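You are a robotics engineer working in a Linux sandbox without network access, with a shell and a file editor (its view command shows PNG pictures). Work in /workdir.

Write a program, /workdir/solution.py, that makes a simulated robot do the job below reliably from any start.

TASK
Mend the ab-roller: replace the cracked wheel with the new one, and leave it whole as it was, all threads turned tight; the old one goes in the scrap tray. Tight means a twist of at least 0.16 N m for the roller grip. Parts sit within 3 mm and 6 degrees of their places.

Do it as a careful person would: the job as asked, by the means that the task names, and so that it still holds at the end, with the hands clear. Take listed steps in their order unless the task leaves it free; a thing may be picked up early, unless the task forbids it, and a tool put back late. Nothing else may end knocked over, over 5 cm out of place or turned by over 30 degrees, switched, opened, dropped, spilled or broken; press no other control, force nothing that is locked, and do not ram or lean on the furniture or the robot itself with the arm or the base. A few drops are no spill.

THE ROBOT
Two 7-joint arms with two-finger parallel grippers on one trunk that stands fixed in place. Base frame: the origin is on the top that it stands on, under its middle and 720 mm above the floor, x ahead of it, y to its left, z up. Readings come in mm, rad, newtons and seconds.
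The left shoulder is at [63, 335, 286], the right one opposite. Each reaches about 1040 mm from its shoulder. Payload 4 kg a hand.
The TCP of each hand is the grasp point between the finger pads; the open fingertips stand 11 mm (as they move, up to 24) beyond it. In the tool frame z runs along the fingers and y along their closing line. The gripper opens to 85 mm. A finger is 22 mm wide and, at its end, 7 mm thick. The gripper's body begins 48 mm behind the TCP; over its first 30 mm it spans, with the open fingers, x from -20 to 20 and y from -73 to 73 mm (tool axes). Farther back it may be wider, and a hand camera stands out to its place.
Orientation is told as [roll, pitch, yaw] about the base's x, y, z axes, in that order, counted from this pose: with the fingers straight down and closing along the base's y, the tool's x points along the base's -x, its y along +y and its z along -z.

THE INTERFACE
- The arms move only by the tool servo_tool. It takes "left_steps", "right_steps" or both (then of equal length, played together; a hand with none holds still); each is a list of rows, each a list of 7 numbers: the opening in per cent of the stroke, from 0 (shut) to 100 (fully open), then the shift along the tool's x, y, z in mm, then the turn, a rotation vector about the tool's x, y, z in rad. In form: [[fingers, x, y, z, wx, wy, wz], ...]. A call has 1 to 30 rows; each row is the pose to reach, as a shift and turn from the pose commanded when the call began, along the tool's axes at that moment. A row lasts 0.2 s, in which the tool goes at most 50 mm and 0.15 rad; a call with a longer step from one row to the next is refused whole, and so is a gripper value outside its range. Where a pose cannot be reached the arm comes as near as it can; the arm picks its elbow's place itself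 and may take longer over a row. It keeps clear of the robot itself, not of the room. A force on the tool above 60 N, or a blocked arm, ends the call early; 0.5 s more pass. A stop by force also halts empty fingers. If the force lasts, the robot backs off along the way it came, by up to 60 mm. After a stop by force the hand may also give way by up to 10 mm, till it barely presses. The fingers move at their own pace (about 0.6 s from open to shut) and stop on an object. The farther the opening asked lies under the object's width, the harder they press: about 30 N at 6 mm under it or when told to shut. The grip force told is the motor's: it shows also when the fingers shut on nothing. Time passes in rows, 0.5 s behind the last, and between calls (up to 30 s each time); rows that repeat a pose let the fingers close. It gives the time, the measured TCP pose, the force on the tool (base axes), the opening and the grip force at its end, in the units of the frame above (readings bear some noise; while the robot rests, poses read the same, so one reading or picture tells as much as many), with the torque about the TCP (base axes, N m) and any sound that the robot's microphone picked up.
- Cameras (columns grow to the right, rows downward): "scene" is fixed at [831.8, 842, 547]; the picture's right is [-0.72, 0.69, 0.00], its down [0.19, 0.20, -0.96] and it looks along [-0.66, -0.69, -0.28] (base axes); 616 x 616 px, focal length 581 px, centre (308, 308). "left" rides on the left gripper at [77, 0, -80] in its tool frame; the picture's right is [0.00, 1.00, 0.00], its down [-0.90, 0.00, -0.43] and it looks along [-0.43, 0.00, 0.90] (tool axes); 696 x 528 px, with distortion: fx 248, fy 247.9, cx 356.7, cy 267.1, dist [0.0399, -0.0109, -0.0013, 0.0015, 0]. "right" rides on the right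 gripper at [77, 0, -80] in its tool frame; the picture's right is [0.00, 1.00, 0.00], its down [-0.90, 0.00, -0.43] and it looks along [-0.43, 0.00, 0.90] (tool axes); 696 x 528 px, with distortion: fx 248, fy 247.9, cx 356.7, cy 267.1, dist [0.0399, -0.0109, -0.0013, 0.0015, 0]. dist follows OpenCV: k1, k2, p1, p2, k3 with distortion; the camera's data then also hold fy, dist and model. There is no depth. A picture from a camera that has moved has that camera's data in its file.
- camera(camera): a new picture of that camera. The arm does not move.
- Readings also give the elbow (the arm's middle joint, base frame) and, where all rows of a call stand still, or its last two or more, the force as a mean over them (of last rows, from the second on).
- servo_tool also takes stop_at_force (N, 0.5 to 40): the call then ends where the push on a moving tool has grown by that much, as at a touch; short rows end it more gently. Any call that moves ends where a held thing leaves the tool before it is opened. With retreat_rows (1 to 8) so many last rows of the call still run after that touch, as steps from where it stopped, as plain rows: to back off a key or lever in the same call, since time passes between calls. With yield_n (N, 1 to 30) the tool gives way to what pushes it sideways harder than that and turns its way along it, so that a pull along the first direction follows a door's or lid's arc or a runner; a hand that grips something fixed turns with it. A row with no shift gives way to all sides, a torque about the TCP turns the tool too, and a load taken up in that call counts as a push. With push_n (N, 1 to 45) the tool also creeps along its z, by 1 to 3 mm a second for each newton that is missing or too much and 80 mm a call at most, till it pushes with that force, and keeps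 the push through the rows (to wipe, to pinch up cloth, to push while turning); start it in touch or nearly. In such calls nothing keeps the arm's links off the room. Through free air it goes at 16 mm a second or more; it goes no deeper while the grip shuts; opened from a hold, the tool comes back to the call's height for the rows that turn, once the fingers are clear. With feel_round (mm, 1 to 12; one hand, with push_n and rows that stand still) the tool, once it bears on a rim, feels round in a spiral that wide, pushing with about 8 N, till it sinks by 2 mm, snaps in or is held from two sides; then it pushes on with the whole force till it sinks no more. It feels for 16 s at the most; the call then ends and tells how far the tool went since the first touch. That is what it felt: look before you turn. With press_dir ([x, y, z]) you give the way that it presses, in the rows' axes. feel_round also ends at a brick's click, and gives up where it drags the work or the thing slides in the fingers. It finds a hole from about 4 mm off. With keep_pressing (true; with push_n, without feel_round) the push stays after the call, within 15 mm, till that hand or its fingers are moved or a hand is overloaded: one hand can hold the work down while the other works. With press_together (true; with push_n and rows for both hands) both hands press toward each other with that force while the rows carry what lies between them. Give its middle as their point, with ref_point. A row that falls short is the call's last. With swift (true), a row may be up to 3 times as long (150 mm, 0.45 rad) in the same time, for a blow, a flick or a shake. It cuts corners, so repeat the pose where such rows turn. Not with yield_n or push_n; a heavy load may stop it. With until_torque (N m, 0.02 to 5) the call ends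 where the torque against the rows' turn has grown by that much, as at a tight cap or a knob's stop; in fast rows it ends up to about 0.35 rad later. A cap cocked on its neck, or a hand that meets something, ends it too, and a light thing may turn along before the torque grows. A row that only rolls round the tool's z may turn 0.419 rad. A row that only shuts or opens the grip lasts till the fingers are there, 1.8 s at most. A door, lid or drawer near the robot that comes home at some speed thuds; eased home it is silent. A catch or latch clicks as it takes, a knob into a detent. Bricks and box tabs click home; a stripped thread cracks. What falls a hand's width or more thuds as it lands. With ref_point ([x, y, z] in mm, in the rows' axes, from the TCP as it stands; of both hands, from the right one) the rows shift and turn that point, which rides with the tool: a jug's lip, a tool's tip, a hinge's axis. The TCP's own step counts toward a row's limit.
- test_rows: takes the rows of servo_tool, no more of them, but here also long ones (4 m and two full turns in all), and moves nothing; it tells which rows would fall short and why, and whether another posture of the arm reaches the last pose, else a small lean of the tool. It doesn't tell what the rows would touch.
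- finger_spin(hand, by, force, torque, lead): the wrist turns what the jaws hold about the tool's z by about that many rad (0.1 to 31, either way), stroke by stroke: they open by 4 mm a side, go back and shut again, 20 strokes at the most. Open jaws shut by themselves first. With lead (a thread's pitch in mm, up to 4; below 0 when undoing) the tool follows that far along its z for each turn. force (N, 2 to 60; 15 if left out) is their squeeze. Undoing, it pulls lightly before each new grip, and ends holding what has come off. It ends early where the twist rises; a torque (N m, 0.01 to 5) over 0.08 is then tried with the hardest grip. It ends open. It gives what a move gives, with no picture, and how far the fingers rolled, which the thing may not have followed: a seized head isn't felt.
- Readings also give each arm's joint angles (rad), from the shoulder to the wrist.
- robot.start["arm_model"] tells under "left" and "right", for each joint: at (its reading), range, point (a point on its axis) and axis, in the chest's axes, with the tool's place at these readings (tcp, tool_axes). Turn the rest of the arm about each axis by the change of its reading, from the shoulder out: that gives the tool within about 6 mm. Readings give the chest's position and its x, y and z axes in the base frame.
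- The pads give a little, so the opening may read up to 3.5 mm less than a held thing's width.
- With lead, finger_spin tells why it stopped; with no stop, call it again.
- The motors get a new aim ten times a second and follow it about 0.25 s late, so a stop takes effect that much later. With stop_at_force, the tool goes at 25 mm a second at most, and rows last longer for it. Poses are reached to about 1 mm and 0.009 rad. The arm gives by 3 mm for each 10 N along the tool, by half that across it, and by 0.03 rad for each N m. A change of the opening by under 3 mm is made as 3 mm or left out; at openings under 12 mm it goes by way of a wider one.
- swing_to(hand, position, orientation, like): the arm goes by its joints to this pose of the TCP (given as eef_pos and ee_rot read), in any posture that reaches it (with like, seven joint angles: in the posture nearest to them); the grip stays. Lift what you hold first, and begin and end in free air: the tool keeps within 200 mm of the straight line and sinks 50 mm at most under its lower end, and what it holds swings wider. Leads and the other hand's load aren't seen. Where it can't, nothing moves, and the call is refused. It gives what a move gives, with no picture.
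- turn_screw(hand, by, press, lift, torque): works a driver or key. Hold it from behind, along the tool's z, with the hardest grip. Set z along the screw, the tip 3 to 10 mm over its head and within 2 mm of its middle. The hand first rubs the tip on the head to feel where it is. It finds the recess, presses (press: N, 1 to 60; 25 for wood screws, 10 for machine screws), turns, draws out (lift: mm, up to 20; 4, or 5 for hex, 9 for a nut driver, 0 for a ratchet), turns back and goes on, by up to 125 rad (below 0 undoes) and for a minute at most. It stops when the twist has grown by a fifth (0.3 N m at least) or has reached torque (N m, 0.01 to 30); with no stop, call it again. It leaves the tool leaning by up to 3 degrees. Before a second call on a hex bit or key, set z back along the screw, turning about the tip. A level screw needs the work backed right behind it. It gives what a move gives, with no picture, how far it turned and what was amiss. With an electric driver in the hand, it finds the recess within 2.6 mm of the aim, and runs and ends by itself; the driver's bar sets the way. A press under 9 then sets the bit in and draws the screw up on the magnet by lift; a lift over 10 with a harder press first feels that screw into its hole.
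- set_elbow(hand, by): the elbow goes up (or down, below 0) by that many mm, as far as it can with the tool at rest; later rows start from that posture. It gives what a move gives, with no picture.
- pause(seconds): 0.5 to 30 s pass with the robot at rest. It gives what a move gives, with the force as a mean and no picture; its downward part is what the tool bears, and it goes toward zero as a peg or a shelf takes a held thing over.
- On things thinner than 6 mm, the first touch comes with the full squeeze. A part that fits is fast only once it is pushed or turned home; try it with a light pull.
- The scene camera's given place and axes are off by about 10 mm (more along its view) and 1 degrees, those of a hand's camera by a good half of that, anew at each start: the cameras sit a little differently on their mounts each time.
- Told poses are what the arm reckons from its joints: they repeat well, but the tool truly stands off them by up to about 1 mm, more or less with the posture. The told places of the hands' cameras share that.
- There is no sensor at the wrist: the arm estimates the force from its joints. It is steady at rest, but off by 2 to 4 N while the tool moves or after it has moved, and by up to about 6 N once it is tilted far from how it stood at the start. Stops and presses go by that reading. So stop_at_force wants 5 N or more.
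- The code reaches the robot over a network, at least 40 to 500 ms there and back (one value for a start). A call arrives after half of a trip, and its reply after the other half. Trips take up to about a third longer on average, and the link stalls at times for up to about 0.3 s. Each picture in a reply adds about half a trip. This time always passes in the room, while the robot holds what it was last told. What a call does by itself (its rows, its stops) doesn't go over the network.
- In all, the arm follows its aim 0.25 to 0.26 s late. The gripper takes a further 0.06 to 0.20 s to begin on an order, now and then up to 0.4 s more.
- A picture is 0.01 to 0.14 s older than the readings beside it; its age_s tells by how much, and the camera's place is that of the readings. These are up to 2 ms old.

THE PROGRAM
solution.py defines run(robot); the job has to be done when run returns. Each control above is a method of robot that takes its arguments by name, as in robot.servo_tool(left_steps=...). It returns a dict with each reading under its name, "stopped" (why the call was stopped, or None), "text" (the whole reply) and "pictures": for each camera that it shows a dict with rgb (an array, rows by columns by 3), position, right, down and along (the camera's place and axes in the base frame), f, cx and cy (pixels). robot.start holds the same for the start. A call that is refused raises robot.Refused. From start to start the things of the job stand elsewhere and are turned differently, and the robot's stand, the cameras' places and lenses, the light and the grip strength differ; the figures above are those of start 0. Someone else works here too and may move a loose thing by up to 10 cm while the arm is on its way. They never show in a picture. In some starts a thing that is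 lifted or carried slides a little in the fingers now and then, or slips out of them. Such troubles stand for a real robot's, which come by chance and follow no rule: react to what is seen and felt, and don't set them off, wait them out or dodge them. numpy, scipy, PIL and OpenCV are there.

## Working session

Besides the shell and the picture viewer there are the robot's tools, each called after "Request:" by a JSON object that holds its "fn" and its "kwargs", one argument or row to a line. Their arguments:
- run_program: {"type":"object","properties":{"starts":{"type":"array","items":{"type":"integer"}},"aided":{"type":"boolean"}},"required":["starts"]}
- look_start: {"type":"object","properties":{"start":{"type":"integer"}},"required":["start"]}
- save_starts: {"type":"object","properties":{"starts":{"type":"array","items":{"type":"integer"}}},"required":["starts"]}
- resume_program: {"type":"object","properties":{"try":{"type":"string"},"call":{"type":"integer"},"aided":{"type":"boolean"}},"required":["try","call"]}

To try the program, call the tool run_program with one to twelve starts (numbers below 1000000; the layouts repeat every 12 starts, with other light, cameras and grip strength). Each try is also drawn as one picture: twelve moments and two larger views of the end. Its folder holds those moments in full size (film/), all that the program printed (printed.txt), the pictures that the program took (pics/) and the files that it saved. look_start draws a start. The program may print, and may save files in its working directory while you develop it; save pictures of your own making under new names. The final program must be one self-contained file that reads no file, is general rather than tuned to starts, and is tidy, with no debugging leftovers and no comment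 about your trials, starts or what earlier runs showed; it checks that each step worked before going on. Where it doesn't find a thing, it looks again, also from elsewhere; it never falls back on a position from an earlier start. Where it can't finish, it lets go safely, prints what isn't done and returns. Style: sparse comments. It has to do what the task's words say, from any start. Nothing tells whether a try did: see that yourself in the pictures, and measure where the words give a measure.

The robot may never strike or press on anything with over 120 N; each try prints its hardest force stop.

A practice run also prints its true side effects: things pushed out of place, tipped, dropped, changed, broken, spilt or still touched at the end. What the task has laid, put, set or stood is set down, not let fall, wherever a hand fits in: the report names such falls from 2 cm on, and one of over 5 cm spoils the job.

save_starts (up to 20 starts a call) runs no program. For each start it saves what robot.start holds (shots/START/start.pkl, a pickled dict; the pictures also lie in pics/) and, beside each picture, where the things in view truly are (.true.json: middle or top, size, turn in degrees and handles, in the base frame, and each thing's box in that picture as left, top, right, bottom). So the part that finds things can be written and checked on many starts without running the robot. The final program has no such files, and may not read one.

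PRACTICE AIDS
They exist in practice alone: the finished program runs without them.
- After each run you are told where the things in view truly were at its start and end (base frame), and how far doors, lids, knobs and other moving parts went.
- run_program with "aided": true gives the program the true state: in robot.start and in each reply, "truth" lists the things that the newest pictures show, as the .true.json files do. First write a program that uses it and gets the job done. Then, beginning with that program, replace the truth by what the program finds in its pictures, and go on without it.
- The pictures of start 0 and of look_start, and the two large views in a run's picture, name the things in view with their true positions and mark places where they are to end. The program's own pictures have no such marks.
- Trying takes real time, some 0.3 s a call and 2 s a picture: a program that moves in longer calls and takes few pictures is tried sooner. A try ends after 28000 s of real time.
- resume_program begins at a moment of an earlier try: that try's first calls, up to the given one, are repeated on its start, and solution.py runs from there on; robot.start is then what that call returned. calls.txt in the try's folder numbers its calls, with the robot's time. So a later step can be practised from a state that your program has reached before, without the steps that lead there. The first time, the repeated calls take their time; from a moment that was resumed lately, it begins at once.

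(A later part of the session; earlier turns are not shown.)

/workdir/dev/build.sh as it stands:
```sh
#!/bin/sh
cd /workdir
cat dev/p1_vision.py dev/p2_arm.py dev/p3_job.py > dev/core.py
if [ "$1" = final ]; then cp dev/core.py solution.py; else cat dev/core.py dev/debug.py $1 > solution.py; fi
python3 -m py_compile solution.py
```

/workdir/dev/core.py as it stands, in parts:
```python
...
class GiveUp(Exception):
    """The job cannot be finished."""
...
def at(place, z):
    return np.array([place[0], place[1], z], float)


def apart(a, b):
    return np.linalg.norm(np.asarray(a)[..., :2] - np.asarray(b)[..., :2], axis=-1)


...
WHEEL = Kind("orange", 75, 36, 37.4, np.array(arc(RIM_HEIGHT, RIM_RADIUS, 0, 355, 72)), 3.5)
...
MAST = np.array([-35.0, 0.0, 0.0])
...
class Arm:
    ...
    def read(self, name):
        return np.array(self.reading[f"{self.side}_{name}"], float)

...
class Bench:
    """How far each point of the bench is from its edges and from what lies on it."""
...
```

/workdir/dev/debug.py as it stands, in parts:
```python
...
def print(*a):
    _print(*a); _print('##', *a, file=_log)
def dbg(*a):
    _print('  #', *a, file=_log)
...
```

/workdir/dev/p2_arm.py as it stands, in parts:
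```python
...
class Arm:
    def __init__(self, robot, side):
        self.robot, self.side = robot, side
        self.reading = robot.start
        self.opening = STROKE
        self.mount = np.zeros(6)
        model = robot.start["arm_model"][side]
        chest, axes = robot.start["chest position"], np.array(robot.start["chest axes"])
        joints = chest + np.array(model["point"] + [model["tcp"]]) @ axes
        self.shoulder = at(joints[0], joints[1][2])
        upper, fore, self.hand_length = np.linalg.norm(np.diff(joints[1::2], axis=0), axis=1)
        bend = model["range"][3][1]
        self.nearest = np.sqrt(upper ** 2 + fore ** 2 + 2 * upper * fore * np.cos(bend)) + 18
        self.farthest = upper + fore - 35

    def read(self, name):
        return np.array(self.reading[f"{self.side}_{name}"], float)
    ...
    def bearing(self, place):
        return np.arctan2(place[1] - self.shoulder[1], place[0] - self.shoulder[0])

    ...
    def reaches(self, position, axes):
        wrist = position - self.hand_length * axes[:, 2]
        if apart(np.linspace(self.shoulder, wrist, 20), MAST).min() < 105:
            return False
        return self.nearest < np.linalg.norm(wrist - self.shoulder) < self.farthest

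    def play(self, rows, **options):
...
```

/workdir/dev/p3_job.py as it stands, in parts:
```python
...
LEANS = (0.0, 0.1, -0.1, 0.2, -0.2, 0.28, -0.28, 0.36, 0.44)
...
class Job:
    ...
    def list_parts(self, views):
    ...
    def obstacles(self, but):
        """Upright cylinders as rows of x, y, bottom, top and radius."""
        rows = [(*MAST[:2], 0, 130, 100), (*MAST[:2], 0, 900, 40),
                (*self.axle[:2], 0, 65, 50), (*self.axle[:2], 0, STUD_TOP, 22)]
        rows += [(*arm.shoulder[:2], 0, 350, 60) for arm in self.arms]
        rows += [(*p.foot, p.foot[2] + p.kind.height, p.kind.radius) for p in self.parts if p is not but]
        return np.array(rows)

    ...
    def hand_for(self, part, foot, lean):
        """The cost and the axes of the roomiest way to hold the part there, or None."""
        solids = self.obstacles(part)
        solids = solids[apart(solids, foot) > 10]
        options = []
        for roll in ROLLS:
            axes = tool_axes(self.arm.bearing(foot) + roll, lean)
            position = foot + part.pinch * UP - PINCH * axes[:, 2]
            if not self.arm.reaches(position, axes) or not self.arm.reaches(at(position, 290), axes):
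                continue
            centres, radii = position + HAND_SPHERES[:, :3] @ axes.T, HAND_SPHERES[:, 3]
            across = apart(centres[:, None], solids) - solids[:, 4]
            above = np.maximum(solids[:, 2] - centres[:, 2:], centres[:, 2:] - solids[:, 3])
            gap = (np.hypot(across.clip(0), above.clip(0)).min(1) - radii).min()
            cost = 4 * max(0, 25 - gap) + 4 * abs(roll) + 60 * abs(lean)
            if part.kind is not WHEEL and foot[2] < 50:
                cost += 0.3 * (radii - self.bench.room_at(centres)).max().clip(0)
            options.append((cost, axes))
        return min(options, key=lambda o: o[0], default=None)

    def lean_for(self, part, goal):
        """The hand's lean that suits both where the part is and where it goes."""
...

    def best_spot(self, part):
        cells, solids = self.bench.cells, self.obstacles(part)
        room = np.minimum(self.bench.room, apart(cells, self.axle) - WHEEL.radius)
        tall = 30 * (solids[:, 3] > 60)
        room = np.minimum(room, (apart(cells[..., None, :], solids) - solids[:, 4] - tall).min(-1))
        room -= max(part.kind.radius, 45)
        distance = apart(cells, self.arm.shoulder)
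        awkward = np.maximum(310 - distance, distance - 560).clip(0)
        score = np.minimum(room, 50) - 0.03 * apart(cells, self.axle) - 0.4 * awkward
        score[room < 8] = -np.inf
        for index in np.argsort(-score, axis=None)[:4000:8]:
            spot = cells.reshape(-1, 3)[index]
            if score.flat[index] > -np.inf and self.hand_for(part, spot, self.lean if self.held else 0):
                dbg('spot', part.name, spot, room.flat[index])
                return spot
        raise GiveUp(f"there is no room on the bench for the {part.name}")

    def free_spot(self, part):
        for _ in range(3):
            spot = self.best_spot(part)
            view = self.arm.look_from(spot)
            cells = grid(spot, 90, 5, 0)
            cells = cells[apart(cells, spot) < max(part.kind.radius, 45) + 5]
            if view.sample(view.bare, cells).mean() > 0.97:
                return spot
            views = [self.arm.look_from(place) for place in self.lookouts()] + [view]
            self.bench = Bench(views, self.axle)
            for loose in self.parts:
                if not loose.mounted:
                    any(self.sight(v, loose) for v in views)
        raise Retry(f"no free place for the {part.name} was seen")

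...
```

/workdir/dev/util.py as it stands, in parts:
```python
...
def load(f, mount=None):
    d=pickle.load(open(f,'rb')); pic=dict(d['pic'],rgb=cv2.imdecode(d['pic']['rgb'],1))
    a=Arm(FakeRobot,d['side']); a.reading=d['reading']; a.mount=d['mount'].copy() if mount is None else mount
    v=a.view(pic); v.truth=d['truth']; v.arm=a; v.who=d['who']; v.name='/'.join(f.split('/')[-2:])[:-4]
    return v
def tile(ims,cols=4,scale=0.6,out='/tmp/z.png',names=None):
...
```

```bash
cd /workdir && cut -c1-230 runs/014_start1/log.txt | grep -v "travel>\|regrip\|sweep" | tail -90
```

```text
258.4 scrap>take>lift>go [ 151.3 -521.7  281.5] F [ 1.2 -0.7 -2.2] Mz -0.01 w 37.4 27.5 q [ 0.5 -0.4  1.2  2.   0.3  1.4 -0.4] 
LOOK 22 scrap>set_down>carry>inspect_hold [('wheel', [147, -744, 18], -137, 0), ('wheel', [-145, -717, 18], 36, 0), ('white s', [-45, -786, 6], 51, 0), ('roller ', [-11, -640, 50], 122, 0), ('cracked', [241, -270, 68], 173, 1), ('
  # hold [ 4.32  0.   50.37] [-11.16  -0.   -56.2 ] -> [ 5.44  0.31 50.13] [-12.01  -0.39 -56.03]
267.6 set_down>lower>feel>go [ 244.4 -268.2   53.9] F [ 1.8  1.3 -0.4] Mz 0.14 w 37.4 28.1 q [ 0.8  0.5  0.6  2.5 -0.6  0.5  0.7] ['TOUCH']
269.0 scrap>set_down>release>fingers [ 243.4 -269.    53.6] F [ 1.7  1.  -0.5] Mz 0.08 w 57.3 0.1 q [ 0.8  0.5  0.6  2.5 -0.6  0.5  0.7] 
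270.9 scrap>set_down>release>go [ 244.3 -267.6  108.7] F [0.9 1.3 0.7] Mz -0.04 w 57.3 0.1 q [ 0.9  0.3  0.8  2.4 -0.3  0.7  0.4] 
LOOK 23 scrap>set_down [('wheel', [147, -744, 18], -137, 0), ('wheel', [-145, -717, 18], 36, 0), ('white s', [-45, -786, 6], 51, 0), ('roller ', [-11, -640, 50], 122, 0), ('cracked', [240, -270, 22], 173, 0), ('scrap t', [240, -27
  # sight cracked wheel [ 236.39 -270.3     4.  ] 1.0 (array([ 239.44, -269.33,    4.  ]), array([0., 0., 1.]))
LOOK 24 mount>take>approach [('wheel', [147, -744, 18], -137, 0), ('wheel', [-145, -717, 18], 36, 0), ('white s', [-45, -786, 6], 51, 0), ('roller ', [-11, -640, 50], 122, 0), ('cracked', [240, -270, 22], 173, 0)]
  # sight new wheel [ 147.21 -742.66    0.  ] 1.0 (array([ 147.01, -742.7 ,    0.  ]), array([0., 0., 1.]))
282.3 mount>take>go [ 147.1 -742.7   80. ] F [ 0.2  0.9 -0.1] Mz 0.0 w 57.3 0.0 q [-0.7  0.8  1.   1.9 -0.8  0.9  0.8] 
284.3 mount>take>feel>go [ 147.5 -743.1   47.9] F [ 0.  -0.3 -0.3] Mz 0.13 w 57.3 0.0 q [-0.7  0.8  1.   2.  -0.9  0.9  0.8] 
285.8 mount>take>clasp>fingers [ 147.5 -743.2   47.7] F [ 0.7  0.3 -0.7] Mz 0.09 w 37.4 27.5 q [-0.7  0.8  1.   2.  -0.9  0.9  0.8] 
288.2 mount>take>lift>go [ 146.2 -743.5  279.1] F [ 1.1  0.1 -2. ] Mz -0.02 w 37.4 27.9 q [-0.5  0.5  1.3  1.6 -0.5  1.4  0.5] 
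LOOK 25 mount>carry>inspect_hold [('wheel', [150, -519, 244], -124, 0), ('wheel', [-145, -717, 18], 36, 0), ('white s', [-45, -786, 6], 51, 0), ('roller ', [-11, -640, 50], 122, 0), ('cracked', [240, -270, 22], 173, 0), ('scrap t'
  # hold [-0.79  0.   47.7 ] [  0.23   0.   -57.3 ] -> [-0.71 -0.07 48.11] [  0.3    0.43 -57.3 ]
293.4 mount>go [ 148.6 -518.   259. ] F [ 0.2  0.6 -1.5] Mz 0.18 w 37.4 27.7 q [ 0.6  0.5  2.3  2.2 -0.3  1.3  0.7] 
298.1 mount>lower>feel>go [ 150.  -518.7  180.9] F [ 1.5  0.7 -1.8] Mz 0.13 w 37.4 27.9 q [ 0.5  0.4  2.   2.4 -0.4  0.9  0.7] 
300.3 mount>lower>feel>go [ 150.1 -518.2  159.3] F [ 2.5  0.8 -0.7] Mz 0.15 w 37.4 27.6 q [ 0.4  0.3  1.9  2.5 -0.4  0.8  0.7] ['TOUCH']
301.8 mount>release>fingers [ 149.6 -517.7  159.1] F [ 2.   0.2 -0.8] Mz 0.14 w 57.3 0.1 q [ 0.4  0.3  1.9  2.5 -0.4  0.8  0.7] 
302.8 mount>release>go [ 149.8 -517.6  214.7] F [ 0.9  0.4 -1.1] Mz -0.11 w 57.3 0.0 q [ 0.6  0.4  2.2  2.3 -0.4  1.1  0.7] 
LOOK 26 mount [('wheel', [150, -520, 130], -124, 0), ('wheel', [-145, -717, 18], 36, 0), ('white s', [-45, -786, 6], 51, 0), ('roller ', [-11, -640, 50], 122, 0), ('cracked', [240, -270, 22], 173, 0), ('scrap t', [240, -270, 18], 
LOOK 27 mount>take>approach [('wheel', [150, -520, 130], -124, 0), ('wheel', [-145, -717, 18], 36, 0), ('white s', [-45, -786, 6], 51, 0), ('roller ', [-11, -640, 50], 122, 0), ('cracked', [240, -270, 22], 173, 0)]
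  # sight sound wheel [-145.16 -715.36    0.  ] 1.0 (array([-145.14, -715.7 ,    0.  ]), array([0., 0., 1.]))
311.0 mount>take>go [-145.7 -715.1   75.8] F [0.7 0.6 0.5] Mz -0.04 w 57.3 0.0 q [-1.4  0.8  1.   1.9 -0.9  1.   0.8] 
313.1 mount>take>feel>go [-144.8 -716.5   42.7] F [1.1 0.6 0.1] Mz 0.0 w 57.3 0.1 q [-1.4  0.9  1.   1.9 -0.9  0.9  0.8] 
314.5 mount>take>clasp>fingers [-145.2 -716.7   42.4] F [1.2 1.3 0. ] Mz 0.15 w 37.4 28.0 q [-1.5  0.9  1.   1.9 -0.9  0.9  0.8] 
317.0 mount>take>lift>go [-144.7 -715.4  274. ] F [ 0.4  0.  -2.4] Mz 0.0 w 37.4 27.8 q [-1.3  0.6  1.3  1.6 -0.5  1.4  0.5] 
LOOK 28 mount>carry>inspect_hold [('wheel', [150, -520, 130], -124, 0), ('wheel', [150, -521, 244], 90, 0), ('white s', [-45, -786, 6], 51, 0), ('roller ', [-11, -640, 50], 122, 0), ('cracked', [240, -270, 22], 173, 0), ('scrap t'
  # hold [-0.79  0.   42.4 ] [ -0.17   0.   -57.3 ] -> [-0.44  0.32 43.1 ] [ -0.02   0.05 -57.3 ]
322.7 mount>go [ 150.5 -517.9  253.6] F [ 2.1  0.5 -0.9] Mz 0.03 w 37.4 28.1 q [ 0.6  0.5  2.3  2.2 -0.4  1.3  0.7] 
327.1 mount>lower>feel>go [ 150.5 -518.5  190.2] F [ 0.3 -0.1 -1.4] Mz 0.05 w 37.4 28.3 q [ 0.5  0.4  2.1  2.4 -0.4  1.   0.7] ['TOUCH']
328.5 mount>release>fingers [ 150.2 -519.2  190.3] F [0.4 0.3 0.4] Mz 0.05 w 57.3 0.0 q [ 0.5  0.4  2.1  2.4 -0.4  1.   0.7] 
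329.6 mount>release>go [ 150.2 -519.4  244.9] F [1.7 0.1 0.4] Mz -0.13 w 57.3 0.1 q [ 0.6  0.5  2.3  2.2 -0.4  1.2  0.7] 
LOOK 29 mount [('wheel', [150, -520, 130], -124, 0), ('wheel', [150, -520, 166], 90, 0), ('white s', [-45, -786, 6], 51, 0), ('roller ', [-11, -640, 50], 122, 0), ('cracked', [240, -270, 22], 173, 0), ('scrap t', [240, -270, 18], 
LOOK 30 mount>take>approach [('wheel', [150, -520, 130], -124, 0), ('wheel', [150, -520, 166], 90, 0), ('white s', [-45, -786, 6], 51, 0), ('roller ', [-11, -640, 50], 122, 0), ('cracked', [240, -270, 22], 173, 0)]
  # sight spacer [ -45.18 -785.79    0.  ] 1.0 (array([ -45.29, -786.38,    0.  ]), array([0., 0., 1.]))
338.3 mount>take>go [ -44.9 -786.4   58.6] F [1.9 0.9 0.2] Mz 0.12 w 53.8 0.1 q [-1.2  0.9  1.   1.8 -0.9  1.   0.8] 
340.4 mount>take>feel>go [ -44.8 -786.    25.4] F [0.8 0.8 0.5] Mz 0.11 w 53.8 0.0 q [-1.2  0.9  0.9  1.8 -1.   0.9  0.8] 
342.6 mount>take>clasp>fingers [ -46.1 -786.9   26.3] F [-0.2  0.5  3. ] Mz -0.08 w 34.3 28.1 q [-1.2  1.   1.   1.8 -1.   0.9  0.8] 
344.9 mount>take>lift>go [ -45.4 -787.5  257. ] F [ 0.5 -0.7 -1.1] Mz -0.01 w 34.3 28.4 q [-1.1  0.6  1.2  1.5 -0.6  1.4  0.5] 
LOOK 31 mount>carry>inspect_hold [('wheel', [150, -520, 130], -124, 0), ('wheel', [150, -520, 166], 90, 0), ('white s', [149, -520, 233], 89, 0), ('roller ', [-11, -640, 50], 122, 0), ('cracked', [240, -270, 22], 173, 0), ('scrap 
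350.0 mount>go [ 150.  -518.8  237.8] F [1.  0.5 1.1] Mz 0.11 w 34.3 27.8 q [ 0.6  0.5  2.3  2.3 -0.4  1.2  0.7] 
352.6 mount>lower>feel>go [ 150.  -519.6  209.8] F [ 1.2 -0.4  0.5] Mz 0.17 w 34.3 27.9 q [ 0.6  0.4  2.2  2.3 -0.4  1.1  0.7] ['TOUCH']
354.1 mount>release>fingers [ 150.  -519.6  209.7] F [ 0.9 -0.1 -0.1] Mz 0.2 w 54.2 0.0 q [ 0.6  0.4  2.2  2.3 -0.4  1.1  0.7] 
355.1 mount>release>go [ 150.5 -519.4  264.5] F [0.8 0.4 0.5] Mz -0.15 w 54.2 0.1 q [ 0.6  0.5  2.3  2.2 -0.4  1.3  0.7] 
LOOK 32 mount [('wheel', [150, -520, 130], -124, 0), ('wheel', [150, -520, 166], 90, 0), ('white s', [150, -520, 190], 89, 0), ('roller ', [-11, -640, 50], 122, 0), ('cracked', [240, -270, 22], 173, 0), ('scrap t', [240, -270, 18]
LOOK 33 screw_on>take>approach [('wheel', [150, -520, 130], -124, 0), ('wheel', [150, -520, 166], 90, 0), ('white s', [150, -520, 190], 89, 0), ('roller ', [-11, -640, 50], 122, 0), ('cracked', [240, -270, 22], 173, 0)]
  # sight grip [ -12.44 -638.48    0.  ] 0.95076257 (array([ -10.78, -639.89,    0.  ]), array([0., 0., 1.]))
360.4 screw_on>take>go [ -10.1 -639.6  113. ] F [0.7 1.1 0. ] Mz -0.04 w 51.5 0.0 q [-1.   0.5  1.1  2.2 -0.7  0.8  0.7] 
362.5 screw_on>take>feel>go [ -10.3 -640.2   81.1] F [0.6 0.1 0.6] Mz 0.13 w 51.5 0.0 q [-1.1  0.6  1.   2.3 -0.8  0.7  0.8] 
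364.0 screw_on>take>clasp>fingers [ -10.  -640.3   81.3] F [ 0.5 -0.3  0.7] Mz 0.06 w 31.6 27.8 q [-1.1  0.6  1.   2.3 -0.8  0.7  0.8] 
366.2 screw_on>take>lift>go [ -10.5 -639.4  312.4] F [ 0.9  0.1 -1.3] Mz -0.12 w 31.6 28.4 q [-0.4  0.2  1.7  1.8 -0.2  1.3  0.3] 
LOOK 34 screw_on>carry>inspect_hold [('wheel', [150, -520, 130], -124, 0), ('wheel', [150, -520, 166], 90, 0), ('white s', [150, -520, 190], 89, 0), ('roller ', [150, -520, 273], -110, 1), ('cracked', [240, -270, 22], 173, 0), ('s
372.5 screw_on>go [ 150.4 -518.5  291.8] F [0.3 0.  0.2] Mz 0.21 w 31.6 27.9 q [ 0.9  0.4  2.5  2.1 -0.2  1.3  2.1] 
374.1 screw_on>lower>feel>go [ 151.3 -519.1  284.2] F [0.8 0.4 1. ] Mz 0.14 w 31.6 27.5 q [ 0.9  0.4  2.4  2.1 -0.2  1.3  2.1] ['TOUCH']
375.0 screw_on [ 151.2 -519.1  284.2] F [4.8 0.6 2.9] Mz 0.15 w 31.6 27.6 q [ 0.9  0.4  2.5  2.1 -0.2  1.3  2.1] 
378.9 screw_on>roll [ 150.  -520.1  283.8] F [ 2.5 -3.   4.3] Mz 0.12 w 31.6 27.9 q [-0.1  1.1  2.5  2.1 -0.6  1.9  0.1] 
380.2 screw_on>comes_free [ 150.  -520.   283.8] F [ 1.1 -4.  -5.3] Mz 0.13 w 31.6 27.8 q [-0.1  1.   2.5  2.1 -0.6  1.9  0. ] 
381.1 screw_on>comes_free [ 150.  -520.   283.8] F [ 2.5 -3.4  4.7] Mz -0.04 w 31.6 27.5 q [-0.1  1.   2.5  2.1 -0.6  1.9 -0. ] 
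387.9 screw_on>clasp>fingers [ 150.4 -519.4  283.9] F [ 3.2 -1.6  0.1] Mz -0.13 w 31.6 28.1 q [ 1.   0.4  2.5  2.1 -0.2  1.3  2. ] 
390.5 screw_on>roll [ 150.5 -519.6  283.7] F [ 0.9 -1.   0.4] Mz -0.03 w 31.6 27.9 q [ 0.6  0.5  2.4  2.1 -0.3  1.4  1.4] ['stopped in row 6 (right hand): the torque grew by the amount asked; the commanded pose is now the measured
392.0 screw_on>twist [ 150.5 -519.6  283.7] F [ 0.4 -0.7  0.1] Mz -0.03 w 31.6 27.4 q [ 0.6  0.5  2.4  2.1 -0.3  1.4  1.3] 
393.5 screw_on>twist [ 150.5 -519.6  283.7] F [ 0.7 -0.8  0.2] Mz -0.07 w 31.6 27.3 q [ 0.6  0.5  2.4  2.1 -0.4  1.4  1.3] 
395.0 screw_on>twist [ 150.5 -519.6  283.7] F [ 0.2 -0.4 -0.5] Mz -0.01 w 31.6 27.8 q [ 0.6  0.5  2.4  2.1 -0.4  1.4  1.2] 
396.4 screw_on>twist [ 150.6 -519.6  283.7] F [ 0.2 -0.4 -1.2] Mz -0.08 w 31.6 28.1 q [ 0.6  0.5  2.4  2.1 -0.4  1.4  1.2] 
  # twist -0.0475 2
405.2 screw_on>clasp>fingers [ 150.6 -519.3  283. ] F [ 1.2 -0.5 -0.1] Mz 0.02 w 32.0 27.6 q [ 1.2  0.3  2.6  2.1 -0.2  1.3  1.9] 
409.1 screw_on>roll [ 150.3 -519.7  282.3] F [ 2.7 -4.1  2. ] Mz -0.01 w 32.0 27.7 q [ 0.2  0.8  2.4  2.1 -0.5  1.6 -0.3] 
416.1 screw_on>clasp>fingers [ 150.5 -519.3  282. ] F [ 3.  -2.   0.7] Mz 0.02 w 32.0 27.9 q [ 1.2  0.3  2.6  2.1 -0.1  1.3  1.9] 
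420.0 screw_on>roll [ 150.6 -519.6  281.4] F [ 1.2 -3.   3.4] Mz 0.03 w 32.0 27.8 q [ 0.2  0.8  2.4  2.1 -0.5  1.6 -0.4] 
426.6 screw_on>clasp>fingers [ 150.7 -519.1  280.7] F [ 2.4 -1.1 -1.3] Mz 0.0 w 32.0 27.7 q [ 1.2  0.3  2.6  2.1 -0.1  1.3  1.9] 
430.5 screw_on>roll [ 150.1 -519.7  280.2] F [ 1.4 -4.2  0.5] Mz 0.07 w 32.0 27.7 q [ 0.3  0.7  2.4  2.1 -0.5  1.6 -0.4] 
437.7 screw_on>clasp>fingers [ 149.7 -519.6  280.2] F [ 0.7 -2.   1.1] Mz -0.01 w 31.6 27.7 q [ 1.3  0.3  2.7  2.1 -0.1  1.2  1.9] 
441.5 screw_on>roll [ 151.1 -519.5  279.5] F [ 5.1 -1.1  4.6] Mz -0.02 w 31.6 27.6 q [ 0.3  0.7  2.4  2.2 -0.5  1.5 -0.5] 
448.6 screw_on>clasp>fingers [ 150.6 -519.   279.7] F [ 1.7 -2.5  0.2] Mz 0.0 w 31.6 27.9 q [ 1.3  0.3  2.7  2.1 -0.1  1.2  1.9] 
452.9 screw_on>roll [ 150.5 -519.4  279.1] F [ 1.1 -4.7  2.1] Mz 0.14 w 31.6 28.1 q [ 0.4  0.7  2.3  2.2 -0.5  1.5 -0.5] 
460.1 screw_on>clasp>fingers [ 150.7 -519.3  278.6] F [ 0.7 -2.1  0. ] Mz 0.02 w 31.6 28.3 q [ 1.3  0.3  2.7  2.1 -0.1  1.2  1.9] 
463.9 screw_on>roll [ 150.2 -519.6  278. ] F [ 0.6 -3.6  2.9] Mz 0.07 w 31.6 28.1 q [ 0.4  0.7  2.3  2.2 -0.5  1.5 -0.5] 
471.2 screw_on>clasp>fingers [ 150.4 -519.4  277.2] F [-0.8 -2.2  0.3] Mz 0.01 w 32.0 27.7 q [ 1.3  0.3  2.7  2.1 -0.1  1.2  1.8] 
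474.9 screw_on>roll [ 150.8 -518.2  276.6] F [1.3 3.1 1. ] Mz -0.22 w 32.0 27.9 q [ 0.6  0.5  2.4  2.2 -0.4  1.4 -0. ] ['stopped in row 13 (right hand): the torque grew by the amount asked; the commanded pose is now the measured o
476.4 screw_on>twist [ 150.8 -518.3  276.6] F [0.5 3.8 0.5] Mz 0.34 w 32.0 27.1 q [ 0.6  0.5  2.3  2.2 -0.4  1.4 -0. ] 
477.9 screw_on>twist [ 150.7 -518.7  276.6] F [1.7 2.4 0.1] Mz 0.5 w 32.0 27.5 q [ 0.6  0.5  2.3  2.2 -0.4  1.4 -0.1] 
479.4 screw_on>twist [ 150.5 -519.6  276.9] F [-0.4  0.2 -0.3] Mz 0.32 w 32.0 27.9 q [ 0.6  0.5  2.3  2.2 -0.4  1.4 -0.1] 
480.8 screw_on>twist [ 150.5 -519.5  276.9] F [-0.4  0.1  0. ] Mz 0.48 w 31.6 27.8 q [ 0.5  0.5  2.3  2.2 -0.4  1.4 -0.1] 
  # twist 0.41000000000000003 9
482.1 screw_on>release>fingers [ 150.5 -519.5  276.9] F [ 0.3 -0.5 -0.4] Mz -0.01 w 51.5 0.0 q [ 0.5  0.5  2.3  2.2 -0.4  1.4 -0.2] 
483.2 screw_on>release>go [ 150.5 -519.9  331.3] F [ 1.2 -0.3 -0.1] Mz 0.06 w 51.5 0.0 q [ 0.6  0.5  2.4  2.  -0.3  1.6 -0.2] 
LOOK 35 look_from [('wheel', [150, -520, 130], -124, 0), ('wheel', [150, -520, 166], 90, 0), ('white s', [150, -520, 190], 89, 0), ('roller ', [151, -520, 246], -111, 0), ('cracked', [240, -270, 22], 173, 0)]
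## Done.
```

View /workdir/runs/014_start1/film.png

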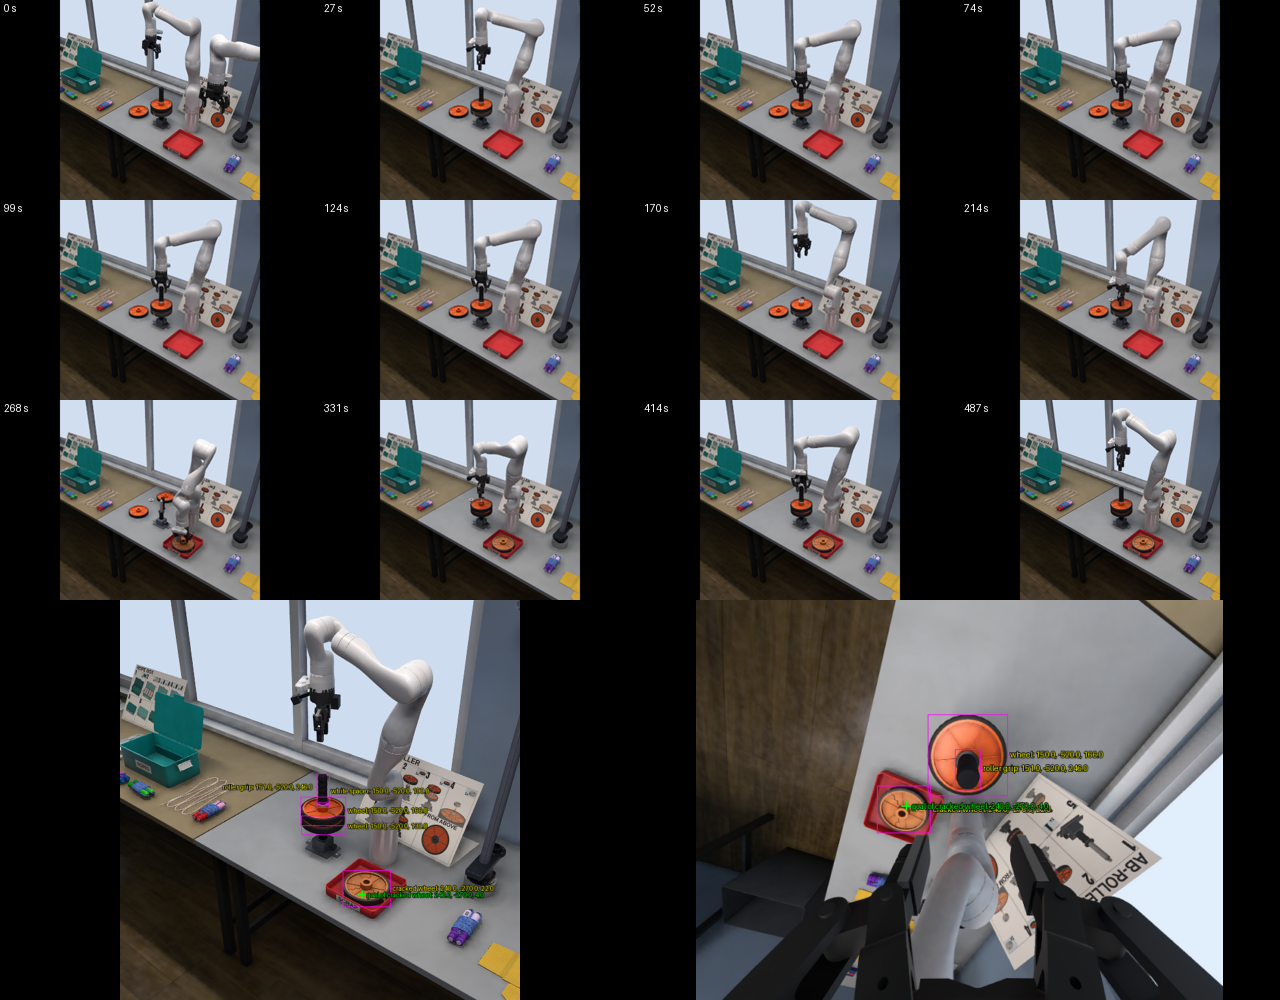

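```bash
cd /workdir && grep "#" runs/014_start0/log.txt | cut -c1-200; cat > dev/t_bench.py <<'E'
from util import *
def bench_img(run):
    V=[load(f) for f in sorted(glob.glob(run+'/v*.pkl'))]
    mount=V[-1].mount
    V=[v for v in V if v.who.startswith('get_ready') and 'look_from' in v.who and 'find_roller' not in v.who]
    for v in V: v.mount=mount
    tr={t['name']:t for t in V[-1].truth if 'centre' in t}
    axle=np.array(tr['roller grip']['centre'],float)
    b=Bench(V,axle)
    im=np.dstack([np.clip(b.room/150,0,1)]*3); im[b.room>0,2]=np.maximum(im[b.room>0,2],0.4); im[b.room>83,1]=1
    im=np.ascontiguousarray((im*255).astype(np.uint8))
    for p,c in ((axle,(255,0,0)),(V[0].arm.shoulder,(255,255,0)),(MAST,(255,0,255))):
        i=((p[:2]-b.cells[0,0,:2])/5).astype(int); cv2.circle(im,(int(i[1]),int(i[0])),4,c,-1)
    im=im[::-1,::-1]
    return V,cv2.resize(im,(528,528))
if __name__=='__main__':
    V,im=bench_img(sys.argv[1])
    tile([v.picture['rgb'] for v in V]+[im],3,0.6)
E
cd dev && python3 t_bench.py ../runs/014_start0
```

```text
  # ready left [150.77 -19.27 148.  ] [ 1.11  0.93 10.48  0.   -0.01 -0.  ] [240.16 231.57   4.  ] [ 231.22 -155.51    0.  ]
  # spot grip [315.77  40.73   0.  ] 25.570498660794357
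  # sight grip [314.25  41.47   0.  ] 0.96467716 (array([316.54,  40.64,   0.  ]), array([0., 0., 1.]))
  # spot spacer [310.77 450.73   0.  ] 35.62257748298549
  # home spacer (array([150.52, -19.28, 148.09]), array([0., 0., 1.])) [150.77 -19.27 148.  ]
  # sight spacer [313.17 451.91   0.  ] 1.0 (array([312.62, 452.22,   0.  ]), array([0., 0., 1.]))
## Not done: there is no room on the bench for the sound wheel
```

View /tmp/z.png

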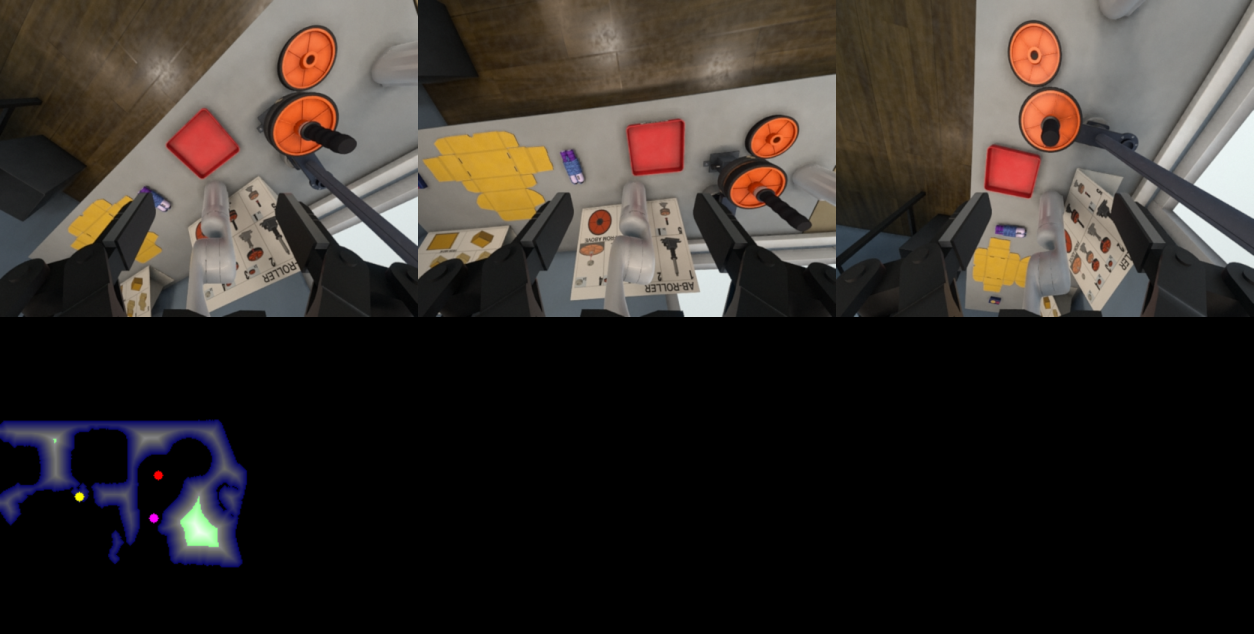

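```bash
cd /workdir && python3 - <<'E'
s=open('dev/p3_job.py').read()
old=s[s.index("    def best_spot(self, part):"):s.index("    def free_spot(self, part):")]
new='''    def best_spot(self, part):
        """A place on the bench for the part that leaves room for larger ones still to come off."""
        cells, room = self.bench.cells, self.bench.room
        solids = self.obstacles(part)
        room = np.minimum(room, apart(cells, self.axle) - WHEEL.radius - 10)
        room = np.minimum(room, (apart(cells[..., None, :], solids) - solids[:, 4]).min(-1))
        crowded = (apart(cells[..., None, :], solids) - solids[:, 4])[..., solids[:, 3] > 60].min(-1)
        distance = apart(cells, self.arm.shoulder)
        awkward = 0.4 * np.maximum(310 - distance, distance - 560).clip(0) + 0.03 * apart(cells, self.axle)
        awkward += 0.1 * (self.arm.shoulder[0] - cells[..., 0]).clip(0)
        for each in (self.sound, self.grip, self.spacer, part):
            if each is not part and (self.held or not each.mounted):
                continue
            size = max(each.kind.radius, 45)
            score = np.minimum(np.minimum(room, crowded - 30) - size, 50) - awkward
            score[room < size + 5] = -np.inf
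            order = np.argsort(-score, axis=None)[:np.isfinite(score).sum()]
            spots = cells.reshape(-1, 3)[order[::1 + len(order) // 500]]
            spot = next((s for s in spots if self.lean_for(each, s) is not None), None)
            if spot is None:
                raise GiveUp(f"there is no room on the bench for the {each.name}")
            dbg('spot', each.name, spot, room[apart(cells, spot) < 1] - size)
            if each is part:
                return spot
            gap = apart(cells, spot) - each.kind.radius
            room = np.minimum(room, gap)
            crowded = np.minimum(crowded, gap + 30 * (each is not self.grip))

'''
s=s.replace(old,new)
s=s.replace('''        options = []
        for lean in LEANS:
            ends = [self.hand_for(part, foot, lean) for foot in (part.foot, goal)]
''','''        if self.held:
            return self.lean if self.hand_for(part, goal, self.lean) else None
        options = []
        for lean in LEANS:
            ends = [self.hand_for(part, foot, lean) for foot in (part.foot, goal)]
''')
open('dev/p3_job.py','w').write(s)
E
dev/build.sh; cat > dev/t_spot.py <<'E'
from t_bench import *
core.dbg=print
def job_for(run):
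    V,im=bench_img(run)
    j=Job(FakeRobot); j.arm=[a for a in j.arms if a.side==V[0].arm.side][0]
    tr={t['name']:t for t in V[-1].truth if 'centre' in t}
    j.axle=at(tr['roller grip']['centre'],148); j.bench=Bench(V,j.axle); j.list_parts(V)
    return j
if __name__=='__main__':
    import time
    for r in sys.argv[1:]:
        j=job_for(r); t=time.time(); print(r); j.best_spot(j.spacer); print(time.time()-t)
E
cd dev; python3 t_spot.py ../runs/014_start0 ../runs/014_start1
```

```text
../runs/014_start0
spot sound wheel [-139. -210.    0.] [30.48]
spot grip [321.  40.   0.] [30.]
spot spacer [  51. -175.    0.] [18.25]
0.20716285705566406
../runs/014_start1
spot sound wheel [ -59. -675.    0.] [51.49]
spot grip [ 301. -645.    0.] [48.01]
spot spacer [ 306. -820.    0.] [44.44]
0.08700346946716309
```

```bash
cd /workdir/dev; python3 - <<'E'
from t_spot import *
j=job_for('../runs/014_start0')
print(j.arm.side,j.arm.shoulder,j.arm.nearest,j.arm.farthest)
s=np.array([-139.,-210,0]); l=j.lean_for(j.sound,s); print(l); c,a=j.hand_for(j.sound,s,l); print(c,a, s-309*a[:,2])
E
grep LOOK ../runs/014_start0/log.txt | cut -c1-60
```

```text
left [ 60.1 330.  285.8] 261.2086290886846 700.2253468017007
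0.44
32.683185307179585 [[-0.85  0.35  0.4 ]
 [ 0.31  0.94 -0.15]
 [-0.43  0.   -0.9 ]] [-262.49 -164.47  279.57]
LOOK 1 get_ready>find_roller>look_from [('wheel', [231, -156
LOOK 2 get_ready>look_from [('wheel', [231, -156, 18], 144, 
LOOK 3 get_ready>look_from [('wheel', [231, -156, 18], 144, 
LOOK 4 get_ready>look_from [('wheel', [231, -156, 18], 144, 
LOOK 5 get_ready [('wheel', [231, -156, 18], 144, 0), ('whee
LOOK 6 get_ready [('wheel', [231, -156, 18], 144, 0), ('whee
LOOK 7 get_ready [('wheel', [231, -156, 18], 144, 0), ('whee
LOOK 8 put_aside>free_spot>look_from [('wheel', [231, -156, 
LOOK 9 put_aside>set_down>carry>inspect_hold [('wheel', [231
LOOK 10 put_aside>set_down [('wheel', [231, -156, 18], 144, 
LOOK 11 put_aside>free_spot>look_from [('wheel', [231, -156,
LOOK 12 put_aside>take>refine_home [('wheel', [231, -156, 18
LOOK 13 put_aside>set_down>carry>inspect_hold [('wheel', [23
LOOK 14 put_aside>set_down [('wheel', [231, -156, 18], 144, 
```

```bash
cd /workdir && python3 - <<'E'
s=open('dev/p3_job.py').read()
s=s.replace("if self.lean_for(each, s) is not None), None)","if self.hand_for(each, s, self.lean if self.held else 0)), None)")
s=s.replace('''        if self.held:
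            return self.lean if self.hand_for(part, goal, self.lean) else None
''','')
open('dev/p3_job.py','w').write(s)
s=open('dev/p2_arm.py').read()
s=s.replace('''        if apart(np.linspace(self.shoulder, wrist, 20), MAST).min() < 105:
            return False
        return self.nearest < np.linalg.norm(wrist - self.shoulder) < self.farthest
''','''        away = np.sign(self.shoulder[1]) * self.bearing(wrist)
        return self.inmost < away < 2.2 and self.nearest < np.linalg.norm(wrist - self.shoulder) < self.farthest
''')
s=s.replace('''        self.farthest = upper + fore - 35
''','''        self.farthest = upper + fore - 35
        self.inmost = np.arcsin(105 / apart(MAST, self.shoulder)) - abs(self.bearing(MAST))
''')
open('dev/p2_arm.py','w').write(s)
E
dev/build.sh; cd dev; python3 t_spot.py ../runs/014_start0 ../runs/014_start1
```

```text
../runs/014_start0
spot sound wheel [316.  40.   0.] [5.]
spot grip [311. 445.   0.] [40.]
spot spacer [  86. -180.    0.] [10.9]
0.07594585418701172
../runs/014_start1
spot sound wheel [ -59. -675.    0.] [51.49]
spot grip [ 301. -645.    0.] [48.01]
spot spacer [ 306. -820.    0.] [44.44]
0.05504584312438965
```

```bash
cd /workdir && sed -i 's/size = max(each.kind.radius, 45)/size = max(each.kind.radius, 40)/; s/max(part.kind.radius, 45) + 5\]/max(part.kind.radius, 40)]/' dev/p3_job.py && dev/build.sh && cd dev && python3 t_spot.py ../runs/014_start0
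```

```text
../runs/014_start0
spot sound wheel [316.  40.   0.] [5.]
spot grip [311. 445.   0.] [45.]
spot spacer [  81. -180.    0.] [17.01]
0.07280802726745605
```

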